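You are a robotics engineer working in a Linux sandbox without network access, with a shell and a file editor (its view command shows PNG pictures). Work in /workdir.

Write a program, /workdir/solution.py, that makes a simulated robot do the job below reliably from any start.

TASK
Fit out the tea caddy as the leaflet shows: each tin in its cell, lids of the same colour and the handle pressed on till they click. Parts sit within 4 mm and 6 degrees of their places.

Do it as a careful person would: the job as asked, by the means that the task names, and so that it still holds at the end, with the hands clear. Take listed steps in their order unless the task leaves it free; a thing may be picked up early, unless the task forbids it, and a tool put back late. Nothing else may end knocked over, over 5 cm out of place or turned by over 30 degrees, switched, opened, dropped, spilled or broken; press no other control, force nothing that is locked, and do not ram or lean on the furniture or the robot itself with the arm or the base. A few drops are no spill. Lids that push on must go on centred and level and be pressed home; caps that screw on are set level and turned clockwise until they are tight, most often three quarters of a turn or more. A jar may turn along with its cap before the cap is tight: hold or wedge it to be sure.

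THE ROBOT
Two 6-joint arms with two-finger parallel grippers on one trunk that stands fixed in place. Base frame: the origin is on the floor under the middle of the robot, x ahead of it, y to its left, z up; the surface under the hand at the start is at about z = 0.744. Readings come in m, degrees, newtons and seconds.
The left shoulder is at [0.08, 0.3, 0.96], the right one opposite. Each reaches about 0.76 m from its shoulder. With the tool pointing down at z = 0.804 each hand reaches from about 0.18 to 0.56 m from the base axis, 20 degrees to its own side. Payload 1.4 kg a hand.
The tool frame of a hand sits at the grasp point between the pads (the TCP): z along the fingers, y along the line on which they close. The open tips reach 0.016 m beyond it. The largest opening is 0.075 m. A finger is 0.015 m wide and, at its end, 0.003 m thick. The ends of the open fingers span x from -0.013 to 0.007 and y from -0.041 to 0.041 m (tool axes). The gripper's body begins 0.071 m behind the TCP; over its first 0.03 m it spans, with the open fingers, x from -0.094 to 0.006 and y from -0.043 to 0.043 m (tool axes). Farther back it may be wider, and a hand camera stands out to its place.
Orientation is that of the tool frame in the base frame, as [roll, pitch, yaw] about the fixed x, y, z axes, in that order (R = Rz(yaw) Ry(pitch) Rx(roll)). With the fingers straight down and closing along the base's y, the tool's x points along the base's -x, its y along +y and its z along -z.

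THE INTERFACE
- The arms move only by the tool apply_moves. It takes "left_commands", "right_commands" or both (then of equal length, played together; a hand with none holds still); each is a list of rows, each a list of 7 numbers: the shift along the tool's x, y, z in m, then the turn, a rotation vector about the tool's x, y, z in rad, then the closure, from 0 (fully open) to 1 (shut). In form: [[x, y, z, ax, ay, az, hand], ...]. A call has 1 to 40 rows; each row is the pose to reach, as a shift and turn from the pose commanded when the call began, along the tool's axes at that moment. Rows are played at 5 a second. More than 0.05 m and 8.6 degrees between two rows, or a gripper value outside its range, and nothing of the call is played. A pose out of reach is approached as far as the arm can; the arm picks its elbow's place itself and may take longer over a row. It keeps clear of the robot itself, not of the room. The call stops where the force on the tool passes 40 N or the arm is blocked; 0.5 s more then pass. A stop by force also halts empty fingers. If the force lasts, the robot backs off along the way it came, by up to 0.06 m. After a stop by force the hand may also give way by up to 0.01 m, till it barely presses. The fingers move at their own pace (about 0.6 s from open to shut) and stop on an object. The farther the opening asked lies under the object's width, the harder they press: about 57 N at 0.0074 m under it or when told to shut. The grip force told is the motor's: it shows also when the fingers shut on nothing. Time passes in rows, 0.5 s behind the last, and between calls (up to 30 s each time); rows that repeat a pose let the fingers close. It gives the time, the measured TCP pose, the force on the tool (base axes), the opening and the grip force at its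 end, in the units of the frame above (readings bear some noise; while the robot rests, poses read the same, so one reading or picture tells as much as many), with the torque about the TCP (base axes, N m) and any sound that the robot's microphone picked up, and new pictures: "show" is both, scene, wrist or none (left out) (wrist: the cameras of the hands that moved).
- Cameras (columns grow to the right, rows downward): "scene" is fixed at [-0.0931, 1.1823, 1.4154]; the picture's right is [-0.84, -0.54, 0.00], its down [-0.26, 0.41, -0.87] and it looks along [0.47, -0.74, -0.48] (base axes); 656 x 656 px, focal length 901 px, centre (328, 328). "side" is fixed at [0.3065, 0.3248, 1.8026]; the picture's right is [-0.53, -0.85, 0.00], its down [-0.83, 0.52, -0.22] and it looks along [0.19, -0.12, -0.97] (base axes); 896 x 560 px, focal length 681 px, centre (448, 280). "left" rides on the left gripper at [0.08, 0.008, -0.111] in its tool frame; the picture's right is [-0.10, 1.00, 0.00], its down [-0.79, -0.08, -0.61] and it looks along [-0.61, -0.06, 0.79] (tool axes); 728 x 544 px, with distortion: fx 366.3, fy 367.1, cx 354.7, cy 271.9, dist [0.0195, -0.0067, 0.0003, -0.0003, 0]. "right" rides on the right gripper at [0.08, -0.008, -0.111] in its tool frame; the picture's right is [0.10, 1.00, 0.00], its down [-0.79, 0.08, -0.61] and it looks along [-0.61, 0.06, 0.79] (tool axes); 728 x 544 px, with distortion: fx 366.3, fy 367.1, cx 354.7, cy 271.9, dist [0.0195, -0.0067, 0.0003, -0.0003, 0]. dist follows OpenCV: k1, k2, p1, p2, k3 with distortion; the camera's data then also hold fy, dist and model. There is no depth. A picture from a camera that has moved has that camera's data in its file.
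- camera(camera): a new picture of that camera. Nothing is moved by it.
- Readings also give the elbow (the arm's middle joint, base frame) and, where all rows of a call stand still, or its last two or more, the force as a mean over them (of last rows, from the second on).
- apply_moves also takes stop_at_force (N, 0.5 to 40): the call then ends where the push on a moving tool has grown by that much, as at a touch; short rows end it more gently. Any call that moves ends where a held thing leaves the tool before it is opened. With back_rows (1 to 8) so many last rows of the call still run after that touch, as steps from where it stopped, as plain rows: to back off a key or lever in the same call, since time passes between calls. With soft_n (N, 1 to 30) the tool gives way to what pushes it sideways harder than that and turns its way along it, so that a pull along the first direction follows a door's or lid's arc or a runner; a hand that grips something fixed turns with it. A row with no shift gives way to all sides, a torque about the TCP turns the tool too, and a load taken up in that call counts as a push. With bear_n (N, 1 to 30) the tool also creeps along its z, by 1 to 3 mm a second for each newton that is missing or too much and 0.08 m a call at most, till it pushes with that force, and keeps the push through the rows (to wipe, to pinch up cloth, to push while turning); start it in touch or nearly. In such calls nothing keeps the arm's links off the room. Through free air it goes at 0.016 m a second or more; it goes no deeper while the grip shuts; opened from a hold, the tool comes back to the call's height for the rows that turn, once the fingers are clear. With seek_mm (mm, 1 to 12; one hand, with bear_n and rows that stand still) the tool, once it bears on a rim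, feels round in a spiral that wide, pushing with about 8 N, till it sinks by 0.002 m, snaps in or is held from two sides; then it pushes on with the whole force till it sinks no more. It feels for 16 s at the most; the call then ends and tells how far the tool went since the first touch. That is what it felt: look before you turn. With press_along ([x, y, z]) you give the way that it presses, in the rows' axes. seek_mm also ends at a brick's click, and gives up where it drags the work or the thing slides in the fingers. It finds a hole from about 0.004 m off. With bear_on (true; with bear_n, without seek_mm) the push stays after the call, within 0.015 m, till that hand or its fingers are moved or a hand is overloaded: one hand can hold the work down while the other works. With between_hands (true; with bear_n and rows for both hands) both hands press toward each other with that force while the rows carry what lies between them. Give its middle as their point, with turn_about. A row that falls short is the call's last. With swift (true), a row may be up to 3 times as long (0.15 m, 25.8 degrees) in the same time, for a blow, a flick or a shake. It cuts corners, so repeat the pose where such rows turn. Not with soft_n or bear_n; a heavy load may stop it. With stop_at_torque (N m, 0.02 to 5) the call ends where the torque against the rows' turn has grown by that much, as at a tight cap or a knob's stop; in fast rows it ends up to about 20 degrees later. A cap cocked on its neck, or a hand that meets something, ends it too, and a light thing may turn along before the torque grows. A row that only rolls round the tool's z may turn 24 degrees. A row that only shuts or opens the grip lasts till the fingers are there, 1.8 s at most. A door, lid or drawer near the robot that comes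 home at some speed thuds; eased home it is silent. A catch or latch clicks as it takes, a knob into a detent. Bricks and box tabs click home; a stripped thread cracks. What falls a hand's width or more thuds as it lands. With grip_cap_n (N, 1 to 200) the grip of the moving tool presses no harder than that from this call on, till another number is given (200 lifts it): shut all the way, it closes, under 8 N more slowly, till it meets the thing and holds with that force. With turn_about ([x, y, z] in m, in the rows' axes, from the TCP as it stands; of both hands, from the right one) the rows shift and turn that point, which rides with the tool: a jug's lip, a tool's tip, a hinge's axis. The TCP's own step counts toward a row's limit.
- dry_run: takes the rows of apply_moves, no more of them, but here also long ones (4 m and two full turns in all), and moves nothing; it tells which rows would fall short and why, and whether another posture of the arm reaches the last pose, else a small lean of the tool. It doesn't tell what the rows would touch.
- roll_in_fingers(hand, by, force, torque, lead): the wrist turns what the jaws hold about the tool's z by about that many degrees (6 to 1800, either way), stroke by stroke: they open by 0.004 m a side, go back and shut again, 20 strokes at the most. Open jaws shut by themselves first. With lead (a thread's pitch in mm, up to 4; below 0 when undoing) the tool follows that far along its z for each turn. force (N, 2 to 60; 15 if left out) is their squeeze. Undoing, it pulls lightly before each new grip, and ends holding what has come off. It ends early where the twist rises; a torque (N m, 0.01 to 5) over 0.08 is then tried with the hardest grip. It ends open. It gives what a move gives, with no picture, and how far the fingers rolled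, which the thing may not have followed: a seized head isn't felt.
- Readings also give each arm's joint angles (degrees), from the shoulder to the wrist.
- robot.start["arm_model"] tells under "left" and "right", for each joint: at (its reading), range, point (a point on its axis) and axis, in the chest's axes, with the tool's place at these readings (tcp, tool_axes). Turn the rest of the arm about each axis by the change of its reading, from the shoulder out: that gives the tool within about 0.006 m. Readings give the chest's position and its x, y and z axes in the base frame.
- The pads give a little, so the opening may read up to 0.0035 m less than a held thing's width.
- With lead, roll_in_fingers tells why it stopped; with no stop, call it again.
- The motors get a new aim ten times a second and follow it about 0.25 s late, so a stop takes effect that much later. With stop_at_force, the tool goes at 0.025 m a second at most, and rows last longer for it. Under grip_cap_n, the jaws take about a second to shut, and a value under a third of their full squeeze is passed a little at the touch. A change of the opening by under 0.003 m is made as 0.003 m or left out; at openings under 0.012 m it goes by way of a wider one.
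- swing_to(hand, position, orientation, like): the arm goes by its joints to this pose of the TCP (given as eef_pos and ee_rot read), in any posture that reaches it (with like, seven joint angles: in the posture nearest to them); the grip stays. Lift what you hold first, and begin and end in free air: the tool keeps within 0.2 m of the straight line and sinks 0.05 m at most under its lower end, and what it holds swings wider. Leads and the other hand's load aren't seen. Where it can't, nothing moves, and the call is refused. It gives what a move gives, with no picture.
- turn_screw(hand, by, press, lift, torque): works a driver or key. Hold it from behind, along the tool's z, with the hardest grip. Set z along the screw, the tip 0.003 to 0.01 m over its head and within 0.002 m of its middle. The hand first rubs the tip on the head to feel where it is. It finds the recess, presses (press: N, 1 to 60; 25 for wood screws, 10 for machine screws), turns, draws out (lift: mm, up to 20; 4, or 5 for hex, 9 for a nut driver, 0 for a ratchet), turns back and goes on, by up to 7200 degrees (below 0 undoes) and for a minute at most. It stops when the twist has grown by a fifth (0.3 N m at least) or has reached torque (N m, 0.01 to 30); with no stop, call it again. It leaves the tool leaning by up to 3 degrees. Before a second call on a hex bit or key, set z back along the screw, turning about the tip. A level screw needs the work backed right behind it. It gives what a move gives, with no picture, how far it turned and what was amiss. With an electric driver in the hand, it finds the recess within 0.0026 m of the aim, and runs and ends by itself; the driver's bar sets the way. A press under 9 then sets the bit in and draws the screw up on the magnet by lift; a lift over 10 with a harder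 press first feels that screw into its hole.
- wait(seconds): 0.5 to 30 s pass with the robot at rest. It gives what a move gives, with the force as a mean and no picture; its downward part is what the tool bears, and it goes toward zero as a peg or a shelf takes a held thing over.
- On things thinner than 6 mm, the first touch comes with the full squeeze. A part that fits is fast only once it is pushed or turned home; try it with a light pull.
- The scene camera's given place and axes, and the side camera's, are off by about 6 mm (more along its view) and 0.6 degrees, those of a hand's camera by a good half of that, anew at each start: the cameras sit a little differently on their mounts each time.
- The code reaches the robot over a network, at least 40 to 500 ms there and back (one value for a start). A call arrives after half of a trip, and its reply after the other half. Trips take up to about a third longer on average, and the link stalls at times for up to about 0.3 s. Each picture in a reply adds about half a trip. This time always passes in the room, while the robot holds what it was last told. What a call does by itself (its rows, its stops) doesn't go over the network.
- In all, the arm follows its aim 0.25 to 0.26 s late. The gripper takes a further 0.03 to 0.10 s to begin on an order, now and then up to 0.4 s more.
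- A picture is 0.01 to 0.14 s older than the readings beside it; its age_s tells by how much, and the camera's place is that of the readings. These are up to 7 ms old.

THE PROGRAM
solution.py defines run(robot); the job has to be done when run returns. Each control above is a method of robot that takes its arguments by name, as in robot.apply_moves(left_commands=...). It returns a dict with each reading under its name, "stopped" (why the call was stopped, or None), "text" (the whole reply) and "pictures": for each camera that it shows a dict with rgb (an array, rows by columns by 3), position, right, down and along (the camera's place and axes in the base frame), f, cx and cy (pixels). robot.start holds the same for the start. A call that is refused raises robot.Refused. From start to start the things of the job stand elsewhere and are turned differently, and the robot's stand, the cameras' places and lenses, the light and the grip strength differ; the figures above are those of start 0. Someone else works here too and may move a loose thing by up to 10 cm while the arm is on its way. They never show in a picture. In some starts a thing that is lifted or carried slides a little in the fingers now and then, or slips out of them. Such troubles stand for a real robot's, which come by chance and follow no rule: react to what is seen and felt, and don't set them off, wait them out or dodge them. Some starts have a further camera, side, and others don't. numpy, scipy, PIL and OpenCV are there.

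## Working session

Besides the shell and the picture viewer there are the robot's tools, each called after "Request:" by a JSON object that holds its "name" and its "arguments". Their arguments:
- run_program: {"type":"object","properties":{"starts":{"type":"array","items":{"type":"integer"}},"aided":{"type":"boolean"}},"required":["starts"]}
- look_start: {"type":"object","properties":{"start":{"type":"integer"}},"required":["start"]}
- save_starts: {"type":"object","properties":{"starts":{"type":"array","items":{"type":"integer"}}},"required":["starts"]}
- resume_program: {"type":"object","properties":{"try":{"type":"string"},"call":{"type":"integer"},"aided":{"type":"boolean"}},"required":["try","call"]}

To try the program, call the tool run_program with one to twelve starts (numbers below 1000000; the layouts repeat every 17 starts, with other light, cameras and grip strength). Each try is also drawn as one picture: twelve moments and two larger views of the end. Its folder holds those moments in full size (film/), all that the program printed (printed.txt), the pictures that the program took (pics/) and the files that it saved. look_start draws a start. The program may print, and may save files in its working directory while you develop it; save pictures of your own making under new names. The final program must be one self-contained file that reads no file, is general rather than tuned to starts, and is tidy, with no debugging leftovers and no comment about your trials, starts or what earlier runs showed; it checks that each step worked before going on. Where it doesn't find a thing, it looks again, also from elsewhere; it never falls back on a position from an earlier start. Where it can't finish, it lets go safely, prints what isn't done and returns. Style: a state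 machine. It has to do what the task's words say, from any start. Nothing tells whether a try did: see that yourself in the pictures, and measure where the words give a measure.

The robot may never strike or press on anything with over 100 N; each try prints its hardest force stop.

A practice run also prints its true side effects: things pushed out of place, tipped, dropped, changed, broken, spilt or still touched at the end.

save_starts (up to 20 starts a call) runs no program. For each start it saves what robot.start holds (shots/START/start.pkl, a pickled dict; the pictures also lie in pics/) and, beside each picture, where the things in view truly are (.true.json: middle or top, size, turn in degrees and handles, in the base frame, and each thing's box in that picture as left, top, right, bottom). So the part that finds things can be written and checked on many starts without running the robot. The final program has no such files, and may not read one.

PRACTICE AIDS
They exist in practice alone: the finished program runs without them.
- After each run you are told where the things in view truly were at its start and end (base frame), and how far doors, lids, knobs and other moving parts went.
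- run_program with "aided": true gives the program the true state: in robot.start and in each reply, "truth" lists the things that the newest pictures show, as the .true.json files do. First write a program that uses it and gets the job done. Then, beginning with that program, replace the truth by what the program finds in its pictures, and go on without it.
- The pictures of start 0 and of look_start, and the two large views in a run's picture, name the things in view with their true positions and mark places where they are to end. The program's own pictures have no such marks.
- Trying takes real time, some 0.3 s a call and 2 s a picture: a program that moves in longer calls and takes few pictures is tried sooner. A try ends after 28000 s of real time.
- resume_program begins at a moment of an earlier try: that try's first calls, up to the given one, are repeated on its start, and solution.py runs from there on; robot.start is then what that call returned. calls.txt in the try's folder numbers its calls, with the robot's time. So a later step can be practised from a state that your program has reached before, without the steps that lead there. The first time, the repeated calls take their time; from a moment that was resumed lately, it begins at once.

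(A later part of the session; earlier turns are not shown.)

View /workdir/v/side_a.png

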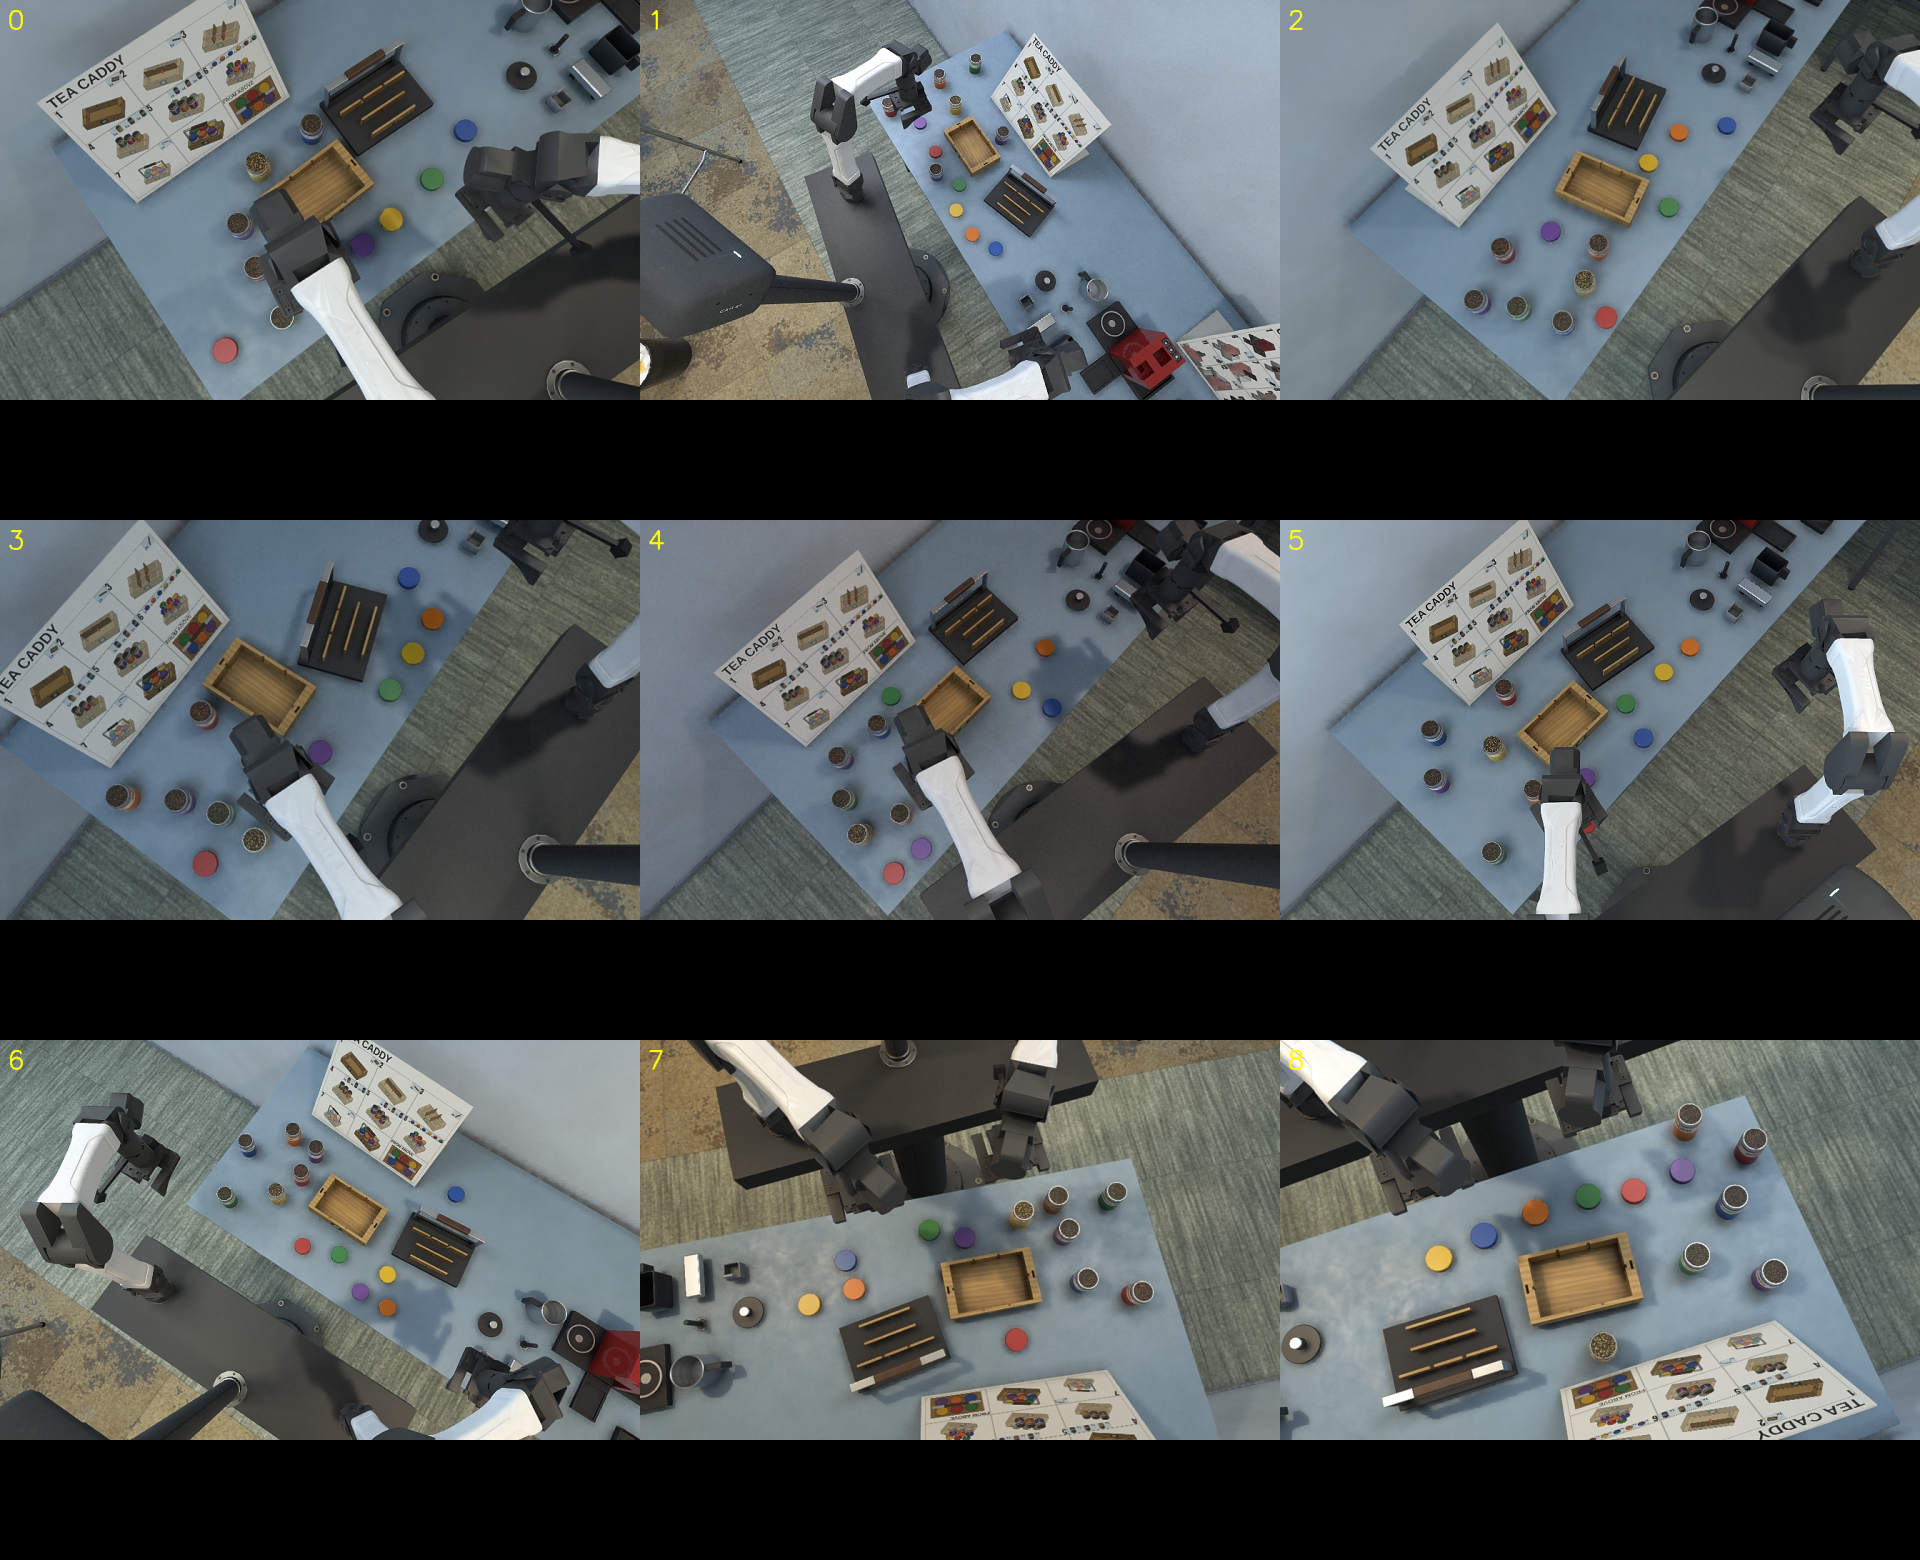

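View /workdir/v/side_b.png

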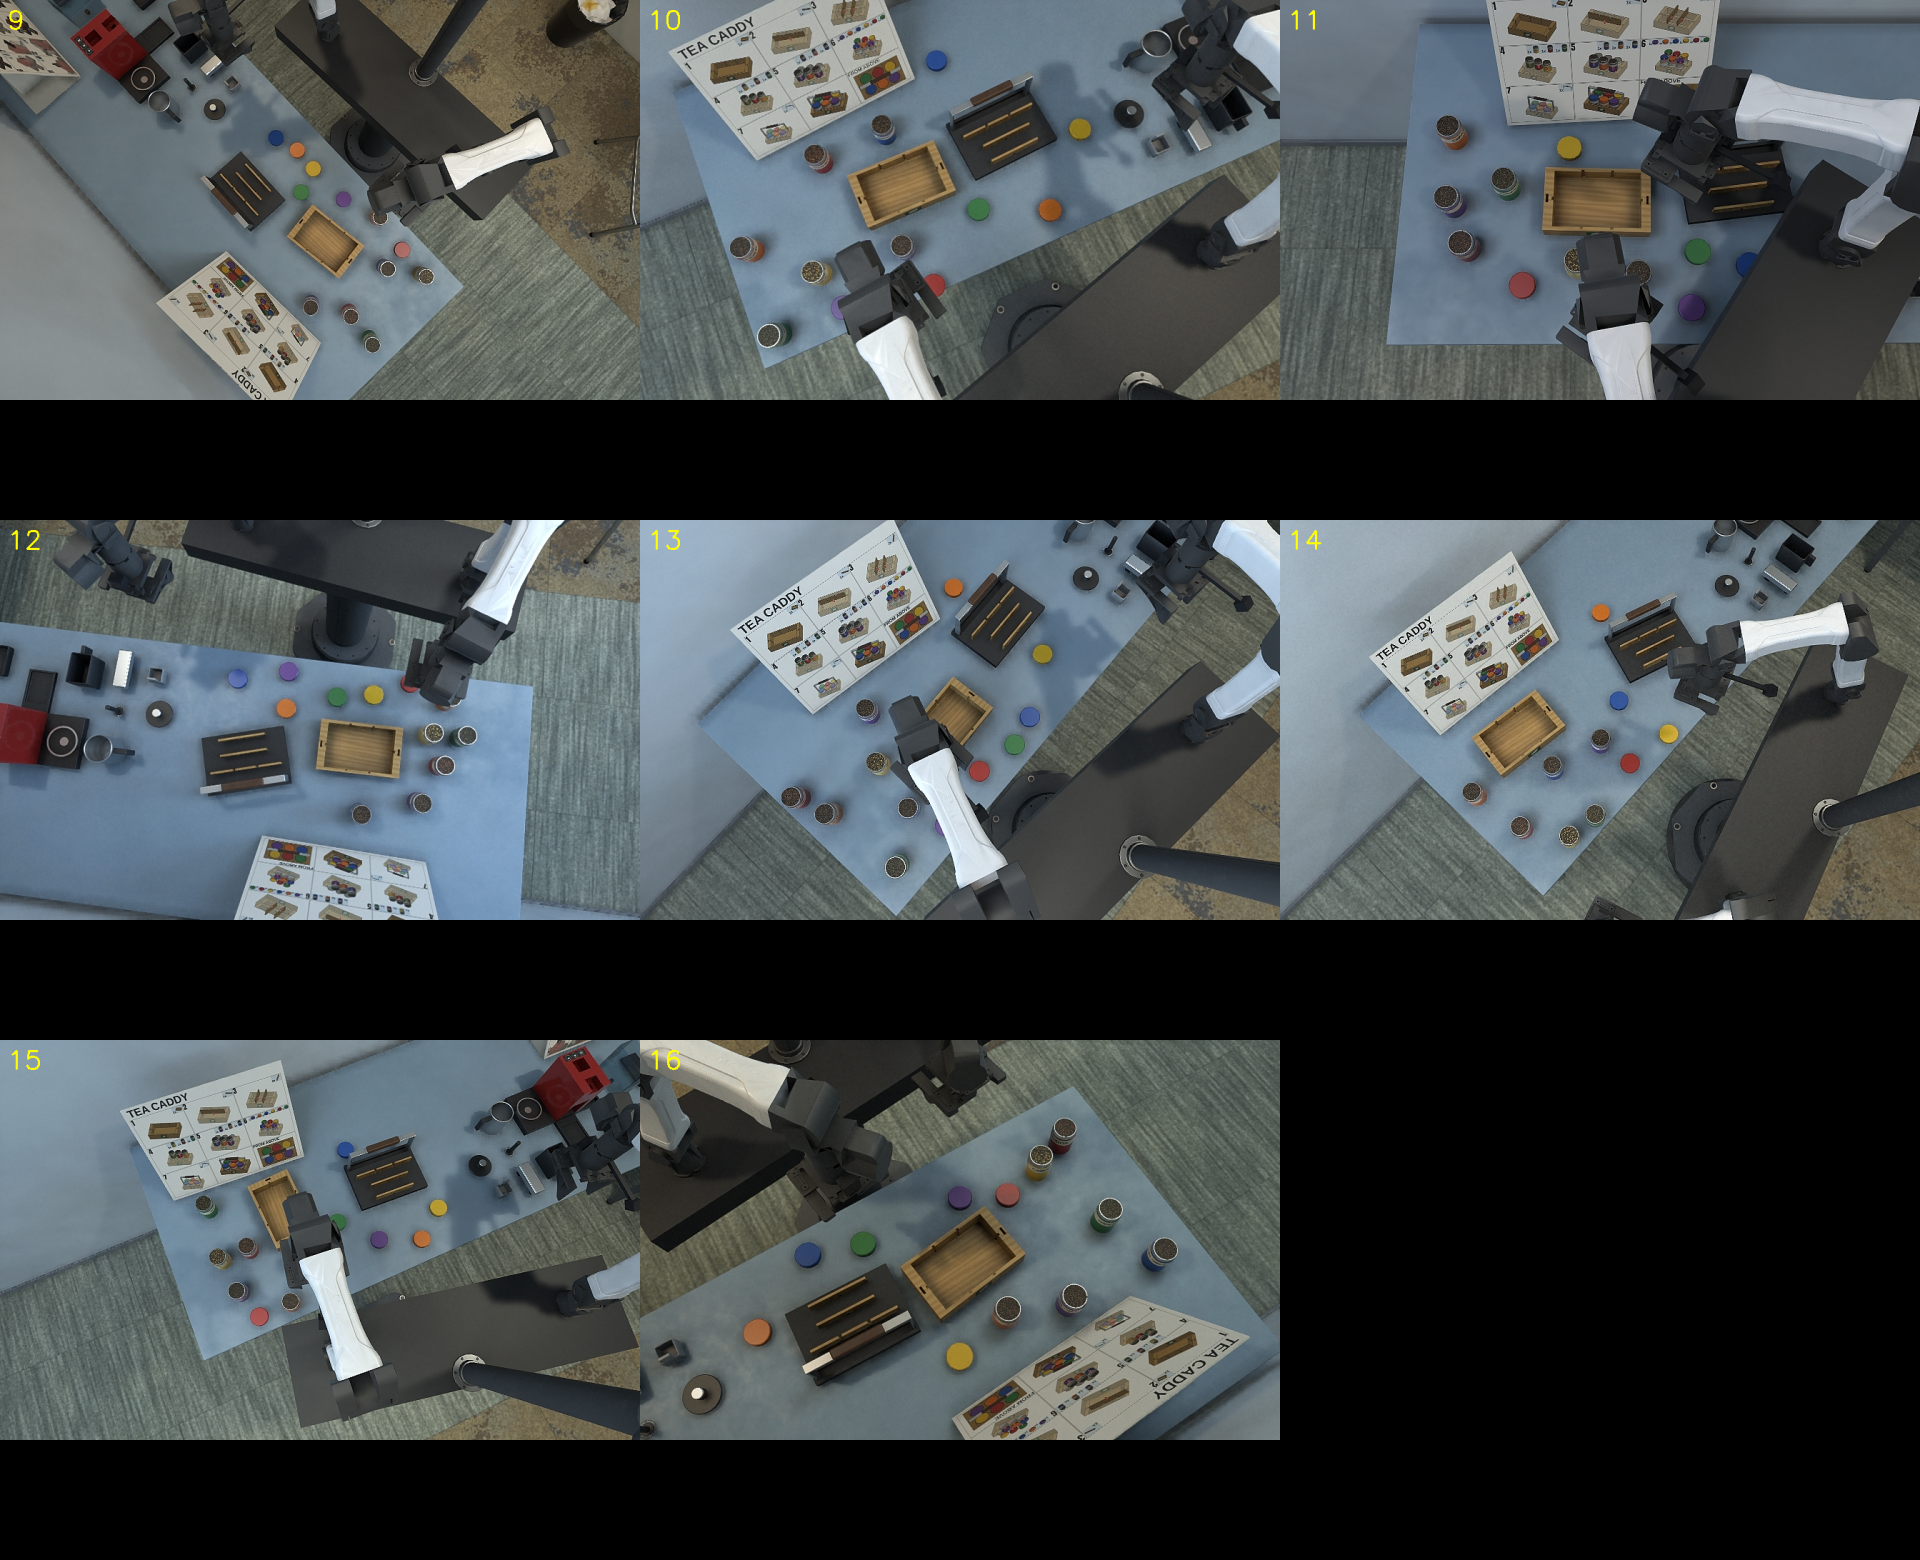

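View /workdir/v/scene_a.png

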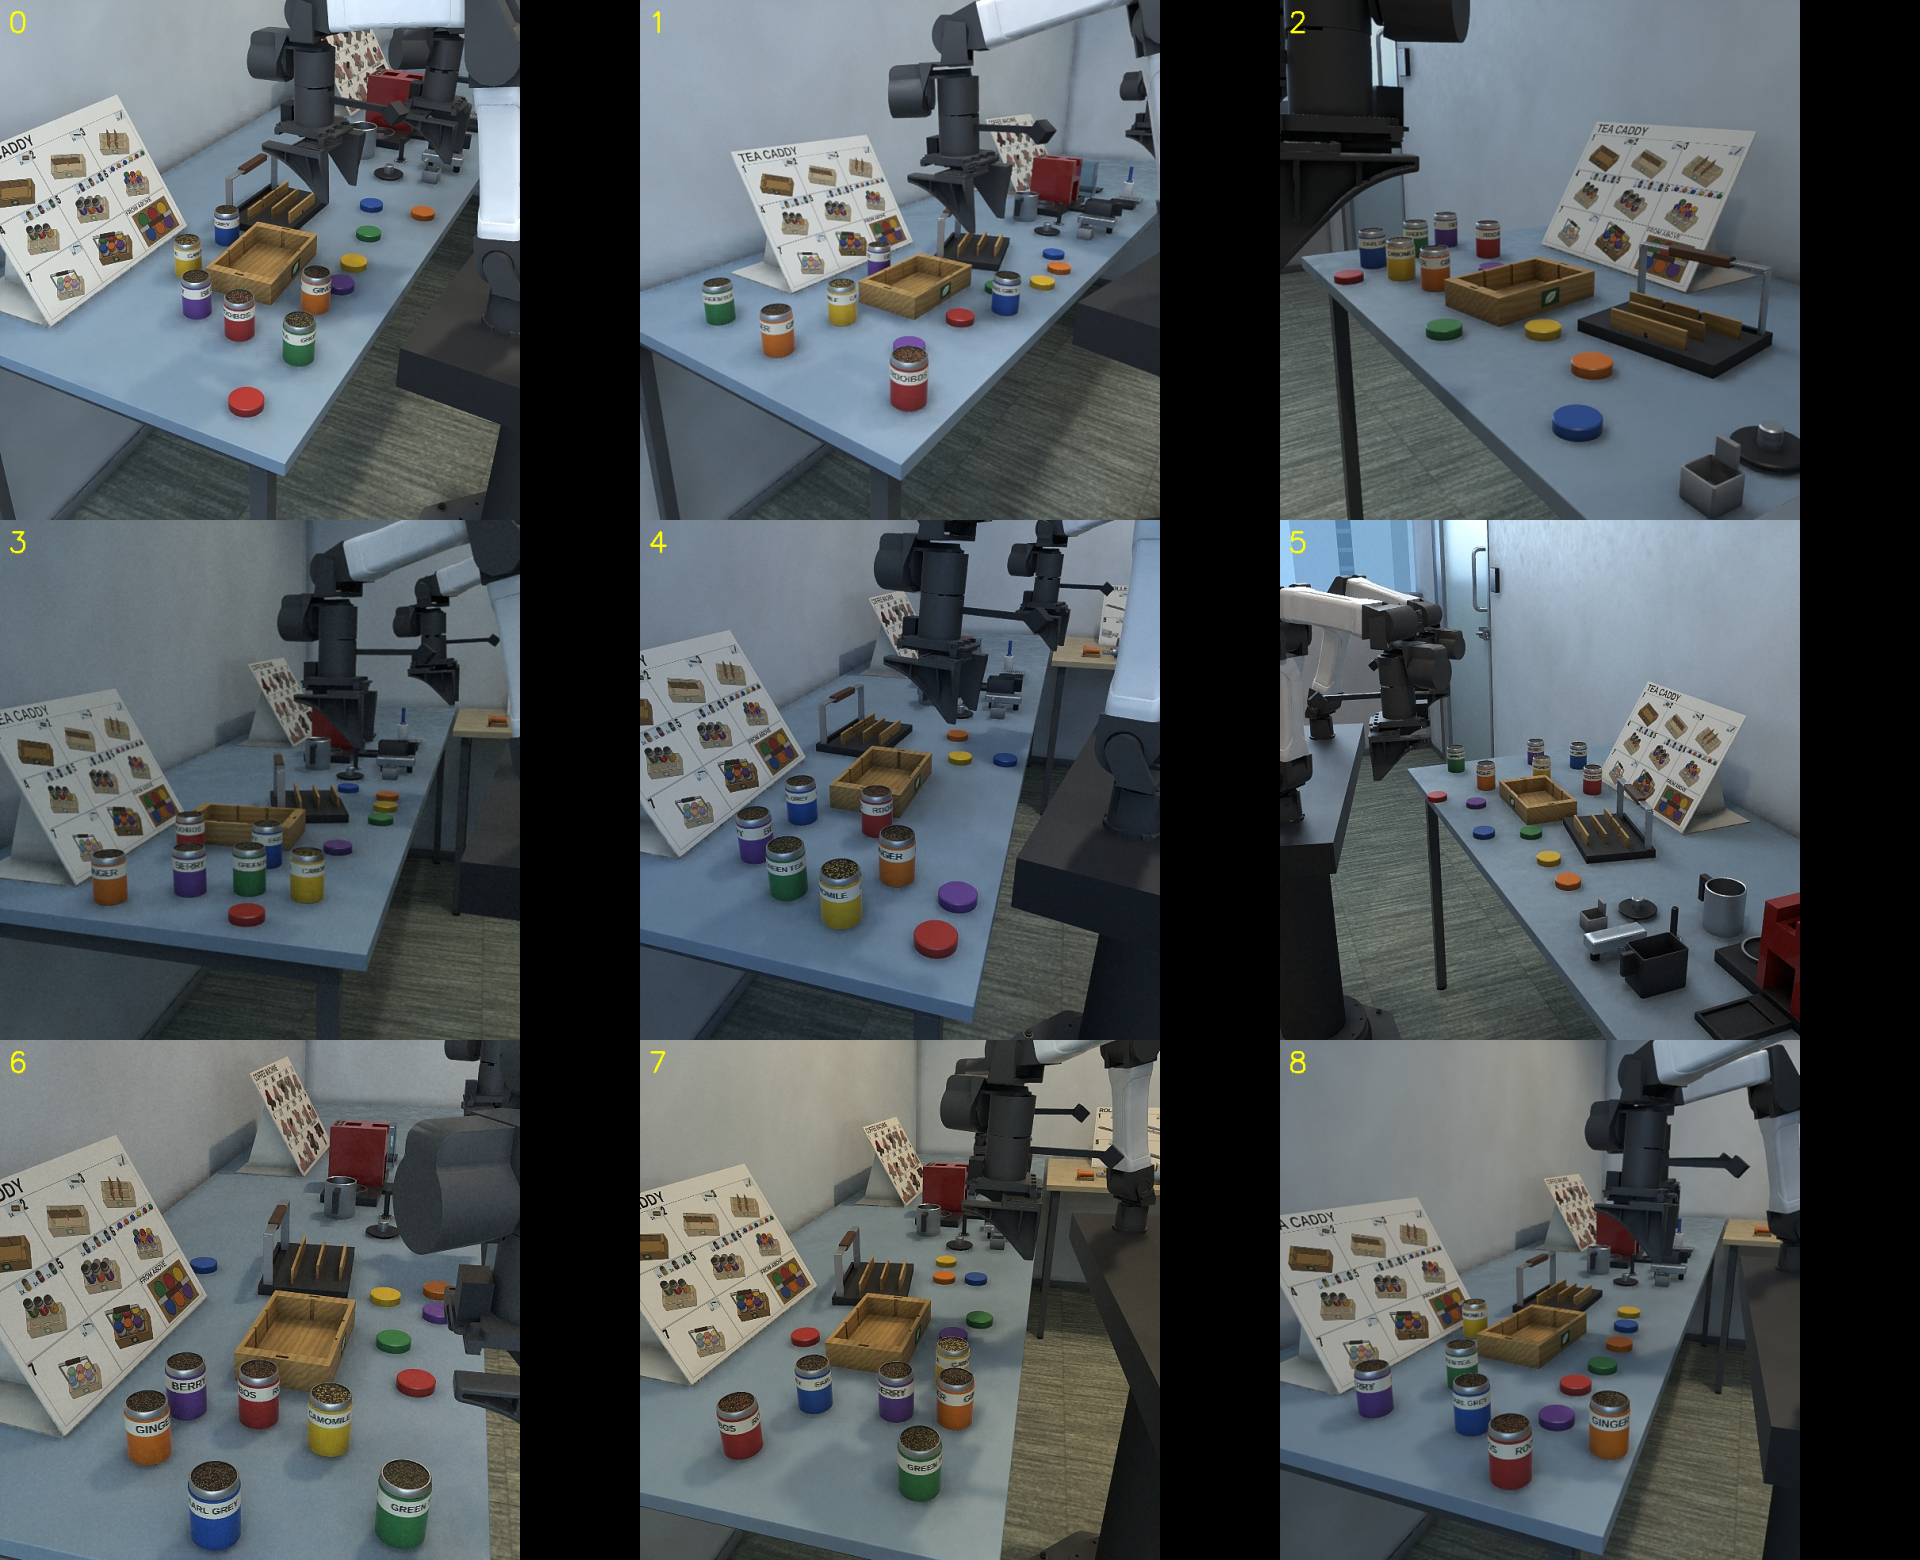

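View /workdir/v/scene_b.png

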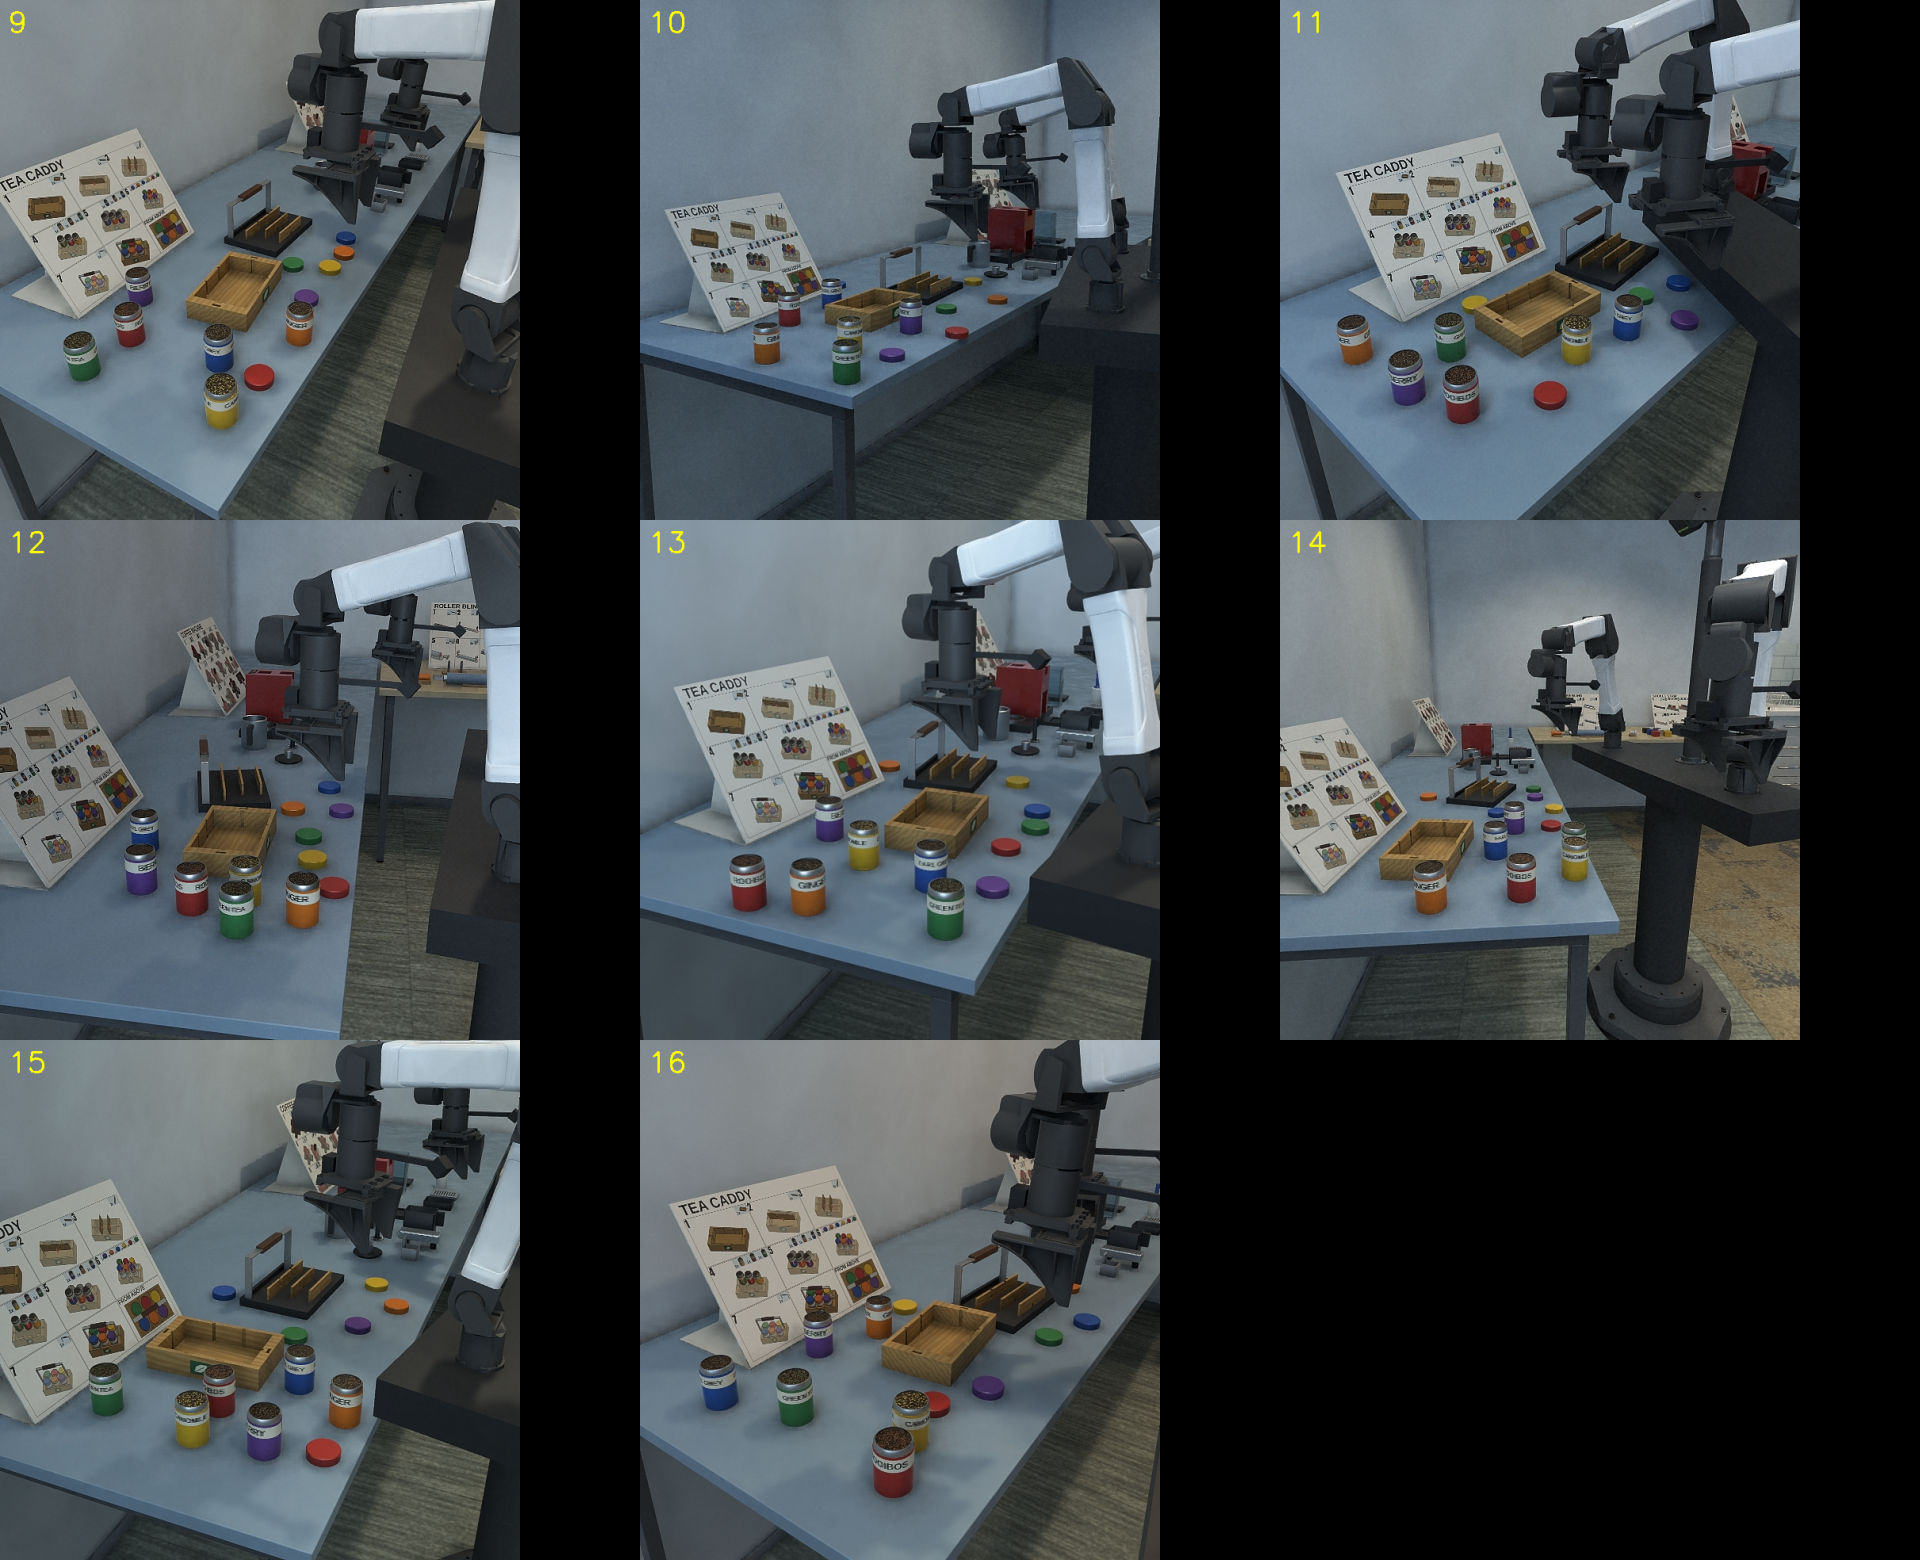

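```bash
cd /workdir && mkdir -p dev && cat > dev/util.py <<'E'
import pickle, json, glob, numpy as np, cv2
def things(i):
    th={}
    for f in glob.glob(f'/workdir/shots/{i}/pics/*.true.json'):
        for t in json.load(open(f))['things']:
            th[(t['name'],tuple(t['centre']))]=t
    return [th[k] for k in sorted(th)]
def start(i): return pickle.load(open(f'/workdir/shots/{i}/start.pkl','rb'))
def mont(ims,n,w=None,h=None):
    w=w or max(i.shape[1] for i in ims); h=h or max(i.shape[0] for i in ims)
    out=np.zeros((h*((len(ims)+n-1)//n),w*n,3),np.uint8)
    for k,im in enumerate(ims):
        if im.ndim==2: im=cv2.cvtColor(im,cv2.COLOR_GRAY2BGR)
        s=min(w/im.shape[1],h/im.shape[0])
        if s!=1: im=cv2.resize(im,None,fx=s,fy=s,interpolation=cv2.INTER_AREA if s<1 else cv2.INTER_CUBIC)[:h,:w]
        out[(k//n)*h:(k//n)*h+im.shape[0],(k%n)*w:(k%n)*w+im.shape[1]]=im
    return out
E
cat > /tmp/c.py <<'E'
import sys; sys.path.insert(0,'/workdir/dev')
from util import *
L=np.array([.06,.3]);R=np.array([.06,-.3])
for i in range(17):
    out=[]
    for t in things(i):
        c=np.array(t['centre'][:2]); n=t['name']
        n={'tea caddy':'CAD','long divider':'LD','short divider':'SD'}.get(n,n[0]+('T' if 'tea' in n else 'L'))
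        out.append(f"{n}:{100*np.linalg.norm(c-L):.0f}/{100*np.linalg.norm(c-R):.0f}"+(f"({c[0]:.2f},{c[1]:.2f},{t['yaw']:.0f})" if n in('CAD','LD') else ''))
    print(i,' '.join(sorted(out,key=lambda s:(s[1],s[0]))))
im=start(6)['pictures']['scene']['rgb'][110:510,0:270,::-1]
im2=start(0)['pictures']['side']['rgb'][0:300,40:420,::-1]
cv2.imwrite('/workdir/v/a.png',mont([im,im2],2,900,900))
E
python3 /tmp/c.py
```

```text
0 CAD:48/67(0.53,0.19,-84) LD:69/65(0.66,-0.04,-87) SD:62/58 SD:65/61 bL:63/43 gL:50/44 oL:58/32 pL:35/56 rL:36/87 yL:40/50 bT:62/73 gT:29/74 oT:33/64 pT:49/83 rT:40/79 yT:58/81
1 CAD:47/81(0.53,0.36,-81) LD:59/68(0.61,0.09,-63) SD:54/60 SD:57/64 bL:52/46 gL:37/64 oL:42/47 pL:40/90 rL:34/77 yL:35/54 bT:30/67 gT:74/117 oT:60/109 pT:59/87 rT:40/96 yT:53/97
2 CAD:65/63(0.62,-0.02,22) LD:90/72(0.78,-0.24,-68) SD:86/64 SD:88/68 bL:86/49 gL:58/45 oL:81/55 pL:59/73 rL:33/59 yL:71/56 bT:37/69 gT:47/79 oT:49/60 pT:55/89 rT:60/84 yT:43/63
3 CAD:59/65(0.60,0.07,6) LD:68/53(0.57,-0.15,-67) SD:65/45 SD:66/49 bL:80/45 gL:52/37 oL:70/35 pL:41/52 rL:40/81 yL:61/34 bT:45/66 gT:42/75 oT:61/94 pT:50/82 rT:60/76 yT:33/70
4 CAD:47/61(0.50,0.12,-80) LD:74/66(0.69,-0.09,-84) SD:68/58 SD:71/62 bL:50/33 gL:57/77 oL:67/43 pL:20/71 rL:24/79 yL:52/43 bT:50/78 gT:42/86 oT:29/73 pT:50/87 rT:37/68 yT:35/84
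5 CAD:64/61(0.61,-0.03,-78) LD:89/69(0.75,-0.26,-88) SD:83/61 SD:86/65 bL:63/42 gL:71/52 oL:93/56 pL:50/50 rL:38/48 yL:83/52 bT:72/91 gT:37/70 oT:47/61 pT:60/86 rT:75/79 yT:61/75
6 CAD:58/58(0.55,-0.00,-92) LD:81/55(0.61,-0.29,-86) SD:76/47 SD:78/51 bL:92/73 gL:50/44 oL:63/30 pL:55/33 rL:40/48 yL:64/40 bT:51/85 gT:33/71 oT:61/84 pT:61/77 rT:52/70 yT:43/66
7 CAD:53/59(0.53,0.05,-96) LD:75/57(0.62,-0.19,-86) SD:69/49 SD:72/53 bL:64/32 gL:46/40 oL:68/40 pL:44/48 rL:65/72 yL:77/40 bT:53/77 gT:37/78 oT:33/65 pT:42/69 rT:60/89 yT:37/58
8 CAD:55/59(0.54,0.03,-99) LD:76/54(0.59,-0.24,-95) SD:70/46 SD:73/50 bL:52/38 gL:38/53 oL:44/44 pL:36/70 rL:37/61 yL:61/35 bT:46/80 gT:54/76 oT:28/71 pT:62/90 rT:40/83 yT:68/70
9 CAD:50/65(0.53,0.14,-85) LD:72/57(0.61,-0.16,-94) SD:66/50 SD:69/54 bL:61/35 gL:52/50 oL:54/36 pL:39/51 rL:32/72 yL:48/41 bT:40/75 gT:62/96 oT:31/59 pT:65/85 rT:58/87 yT:36/81
10 CAD:57/66(0.59,0.10,-105) LD:69/53(0.57,-0.17,-101) SD:62/46 SD:66/49 bL:86/75 gL:49/48 oL:51/33 pL:40/77 rL:33/57 yL:72/38 bT:70/74 gT:48/91 oT:64/97 pT:43/63 rT:70/86 yT:49/82
11 CAD:61/44(0.47,-0.15,-146) LD:70/24(0.29,-0.36,-138) SD:63/17 SD:67/20 bL:53/13 cL:74/27 gL:52/23 pL:41/26 rL:50/57 yL:74/54 bT:46/35 gT:69/62 oT:84/77 pT:71/72 rT:61/68 yT:50/46
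12 CAD:50/65(0.54,0.14,-81) LD:73/63(0.66,-0.12,-65) SD:70/55 SD:72/59 bL:64/39 gL:43/50 oL:56/48 pL:51/39 rL:28/60 yL:36/55 bT:64/80 gT:39/79 oT:29/70 pT:57/84 rT:47/80 yT:39/73
13 CAD:45/57(0.46,0.11,-81) LD:73/56(0.61,-0.18,-80) SD:68/48 SD:71/52 bL:46/36 gL:38/40 oL:82/70 pL:22/61 rL:32/50 yL:64/39 bT:31/68 gT:25/75 oT:45/87 pT:56/77 rT:54/94 yT:44/74
14 CAD:68/81(0.72,0.17,-111) LD:75/51(0.56,-0.25,-123) SD:67/45 SD:71/48 bL:60/55 gL:63/32 oL:86/66 pL:57/37 rL:43/54 yL:46/42 bT:55/74 gT:39/68 oT:68/95 pT:51/60 rT:53/86 yT:41/76
15 CAD:44/80(0.50,0.37,-166) LD:56/61(0.56,0.05,-82) SD:50/54 SD:53/57 bL:62/74 gL:38/64 oL:41/39 pL:35/50 rL:25/81 yL:52/41 bT:28/71 gT:57/101 oT:19/72 pT:33/87 rT:39/86 yT:43/93
16 CAD:55/56(0.53,0.01,89) LD:70/45(0.51,-0.23,-100) SD:64/38 SD:67/41 bL:58/27 gL:52/35 oL:76/34 pL:41/53 rL:42/63 yL:73/63 bT:70/93 gT:57/82 oT:67/67 pT:68/78 rT:38/75 yT:40/69
```

View /workdir/v/a.png

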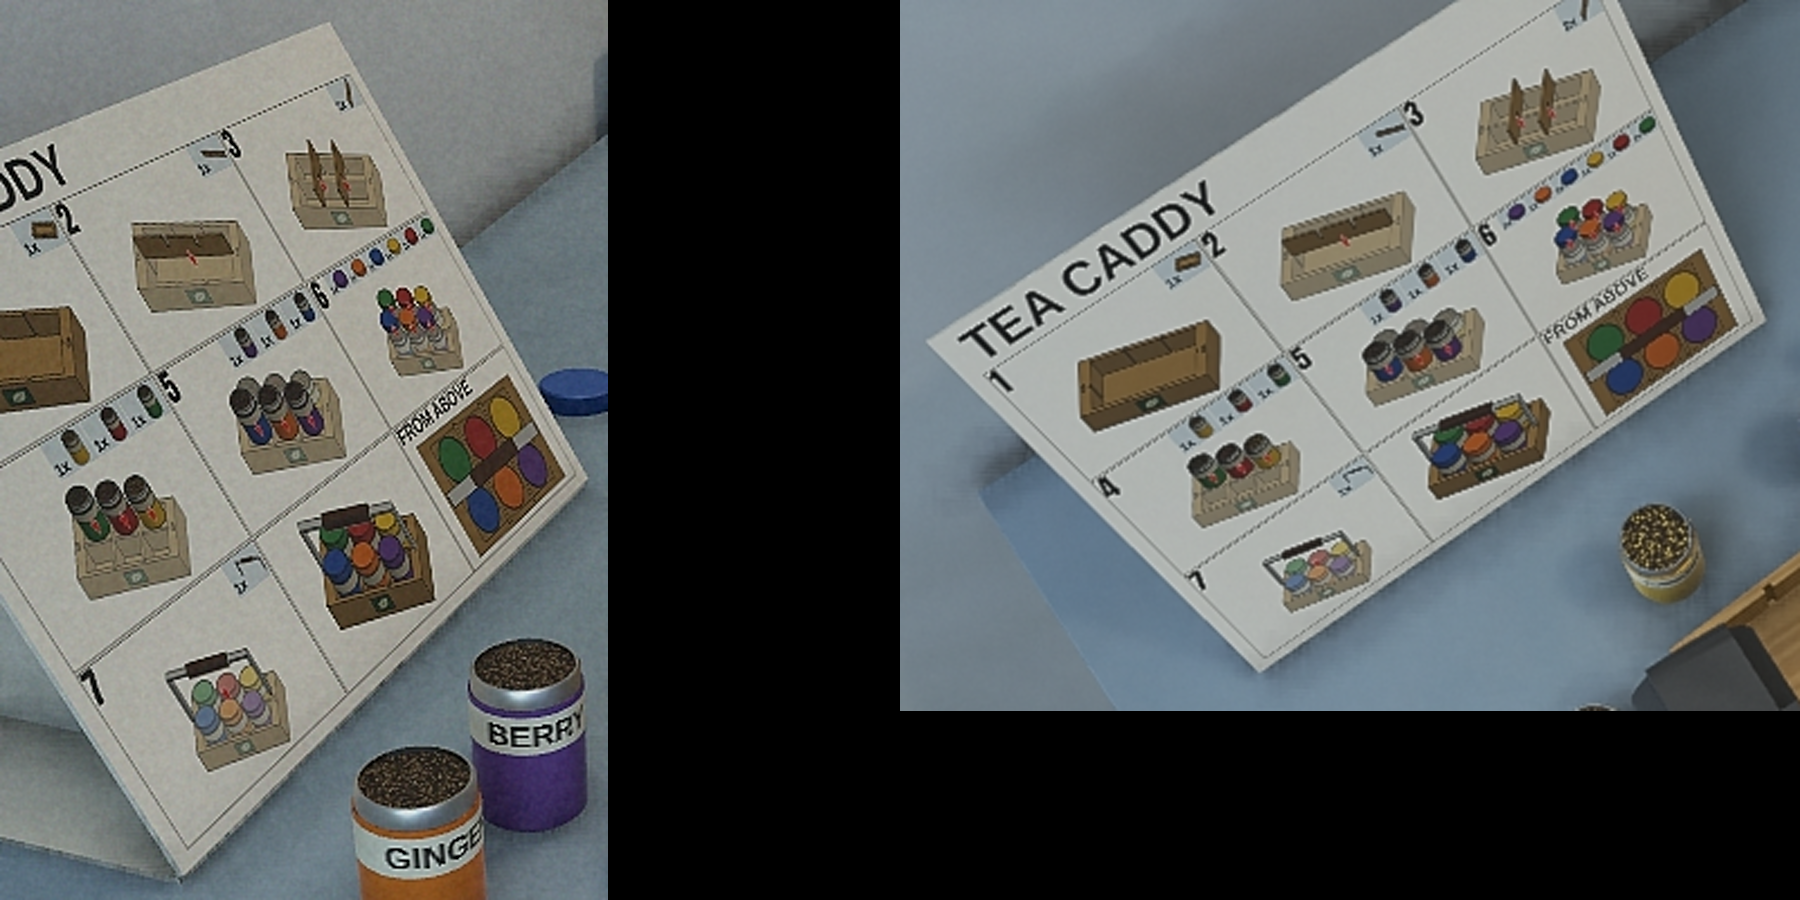

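```bash
cd /workdir && cat > dev/kin0.py <<'E'
import numpy as np
from scipy.spatial.transform import Rotation as Rot
def rotv(v): return Rot.from_rotvec(v).as_matrix()
def fk_full(m,q):
    R=np.eye(3);t=np.zeros(3);P=[];A=[]
    for i in range(7):
        a=np.array(m['axis'][i]);p=np.array(m['point'][i])
        if np.linalg.norm(a)<.5: continue
        a=a/np.linalg.norm(a)
        P.append(R@p+t);A.append(R@a)
        r=rotv(a*np.radians(q[i]-m['at'][i]))
        t=R@(p-r@p)+t;R=R@r
    return R@np.array(m['tcp'])+t,R@np.array(m['tool_axes']).T,np.array(P),np.array(A)
E
cat > /tmp/c.py <<'E'
import sys; sys.path.insert(0,'/workdir/dev')
from util import *
from kin0 import *
np.set_printoptions(precision=4,suppress=True)
for i in (0,5):
  for h in ('left','right'):
    m=start(i)['arm_model'][h]
    p,R,P,A=fk_full(m,[0,0,0,90,0,90,0]); print(h,p);print(R);print(np.c_[P,A])
print([t for t in things(11) if 'handle' in t['name'] or 'divider' in t['name']])
E
python3 /tmp/c.py
```

```text
left [0.5654 0.3    0.28  ]
[[-0.      0.      1.0001]
 [ 0.      1.      0.    ]
 [-1.      0.      0.    ]]
[[ 0.06    0.3    -0.0409  0.      0.     -1.    ]
 [ 0.08    0.3     0.      0.      1.      0.    ]
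 [ 0.08    0.3     0.2641  0.      1.     -0.    ]
 [ 0.325   0.3     0.324   0.      1.     -0.    ]
 [ 0.3991  0.3     0.3635 -0.      0.      1.    ]
 [ 0.4343  0.3     0.324  -1.     -0.     -0.    ]]
right [ 0.5653 -0.2999  0.28  ]
[[ 0.     -0.0001  1.    ]
 [ 0.      1.      0.0002]
 [-1.      0.0001  0.    ]]
[[ 0.06   -0.3    -0.0409  0.      0.      1.    ]
 [ 0.08   -0.2999  0.     -0.0001  1.      0.    ]
 [ 0.08   -0.3     0.264  -0.0001  1.      0.    ]
 [ 0.325  -0.3     0.324  -0.0001  1.      0.    ]
 [ 0.399  -0.3     0.3635  0.      0.     -1.    ]
 [ 0.4343 -0.3     0.324   1.      0.0002  0.    ]]
left [0.5652 0.3    0.28  ]
[[-0.     -0.      1.    ]
 [ 0.0001  1.      0.    ]
 [-1.      0.0001 -0.    ]]
[[ 0.06    0.3    -0.0409  0.      0.     -1.    ]
 [ 0.0799  0.3     0.      0.      1.      0.    ]
 [ 0.08    0.3     0.264   0.      1.     -0.    ]
 [ 0.325   0.3     0.324   0.      1.     -0.    ]
 [ 0.399   0.3     0.3634 -0.      0.      1.    ]
 [ 0.4343  0.3     0.324  -1.     -0.      0.    ]]
right [ 0.5653 -0.2999  0.2801]
[[ 0.0001  0.      1.    ]
 [ 0.      1.     -0.0001]
 [-1.      0.      0.0001]]
[[ 0.06   -0.3    -0.0409  0.      0.      1.    ]
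 [ 0.08   -0.3     0.      0.      1.      0.    ]
 [ 0.08   -0.3     0.264   0.      1.     -0.    ]
 [ 0.325  -0.2999  0.324   0.      1.     -0.    ]
 [ 0.399  -0.3     0.3635  0.0001 -0.     -1.    ]
 [ 0.4343 -0.3     0.3241  1.     -0.0001  0.0001]]
[{'name': 'caddy handle', 'centre': [0.313, -0.395, 0.793], 'size': [0.201, 0.019, 0.109], 'yaw': -138.0, 'tilt': 0, 'foot_top_z': [0.739, 0.848], 'box': [-22, 263, 8, 294]}, {'name': 'long divider', 'centre': [0.286, -0.365, 0.758], 'size': [0.178, 0.005, 0.038], 'yaw': -138.0, 'tilt': 0, 'foot_top_z': [0.739, 0.777], 'box': [-22, 224, 4, 255]}, {'name': 'short divider', 'centre': [0.232, -0.306, 0.758], 'size': [0.119, 0.005, 0.038], 'yaw': -138.0, 'tilt': 0, 'foot_top_z': [0.739, 0.777], 'box': [-22, 151, -11, 164]}, {'name': 'short divider', 'centre': [0.259, -0.336, 0.758], 'size': [0.119, 0.005, 0.038], 'yaw': -138.0, 'tilt': 0, 'foot_top_z': [0.739, 0.777]}]
```

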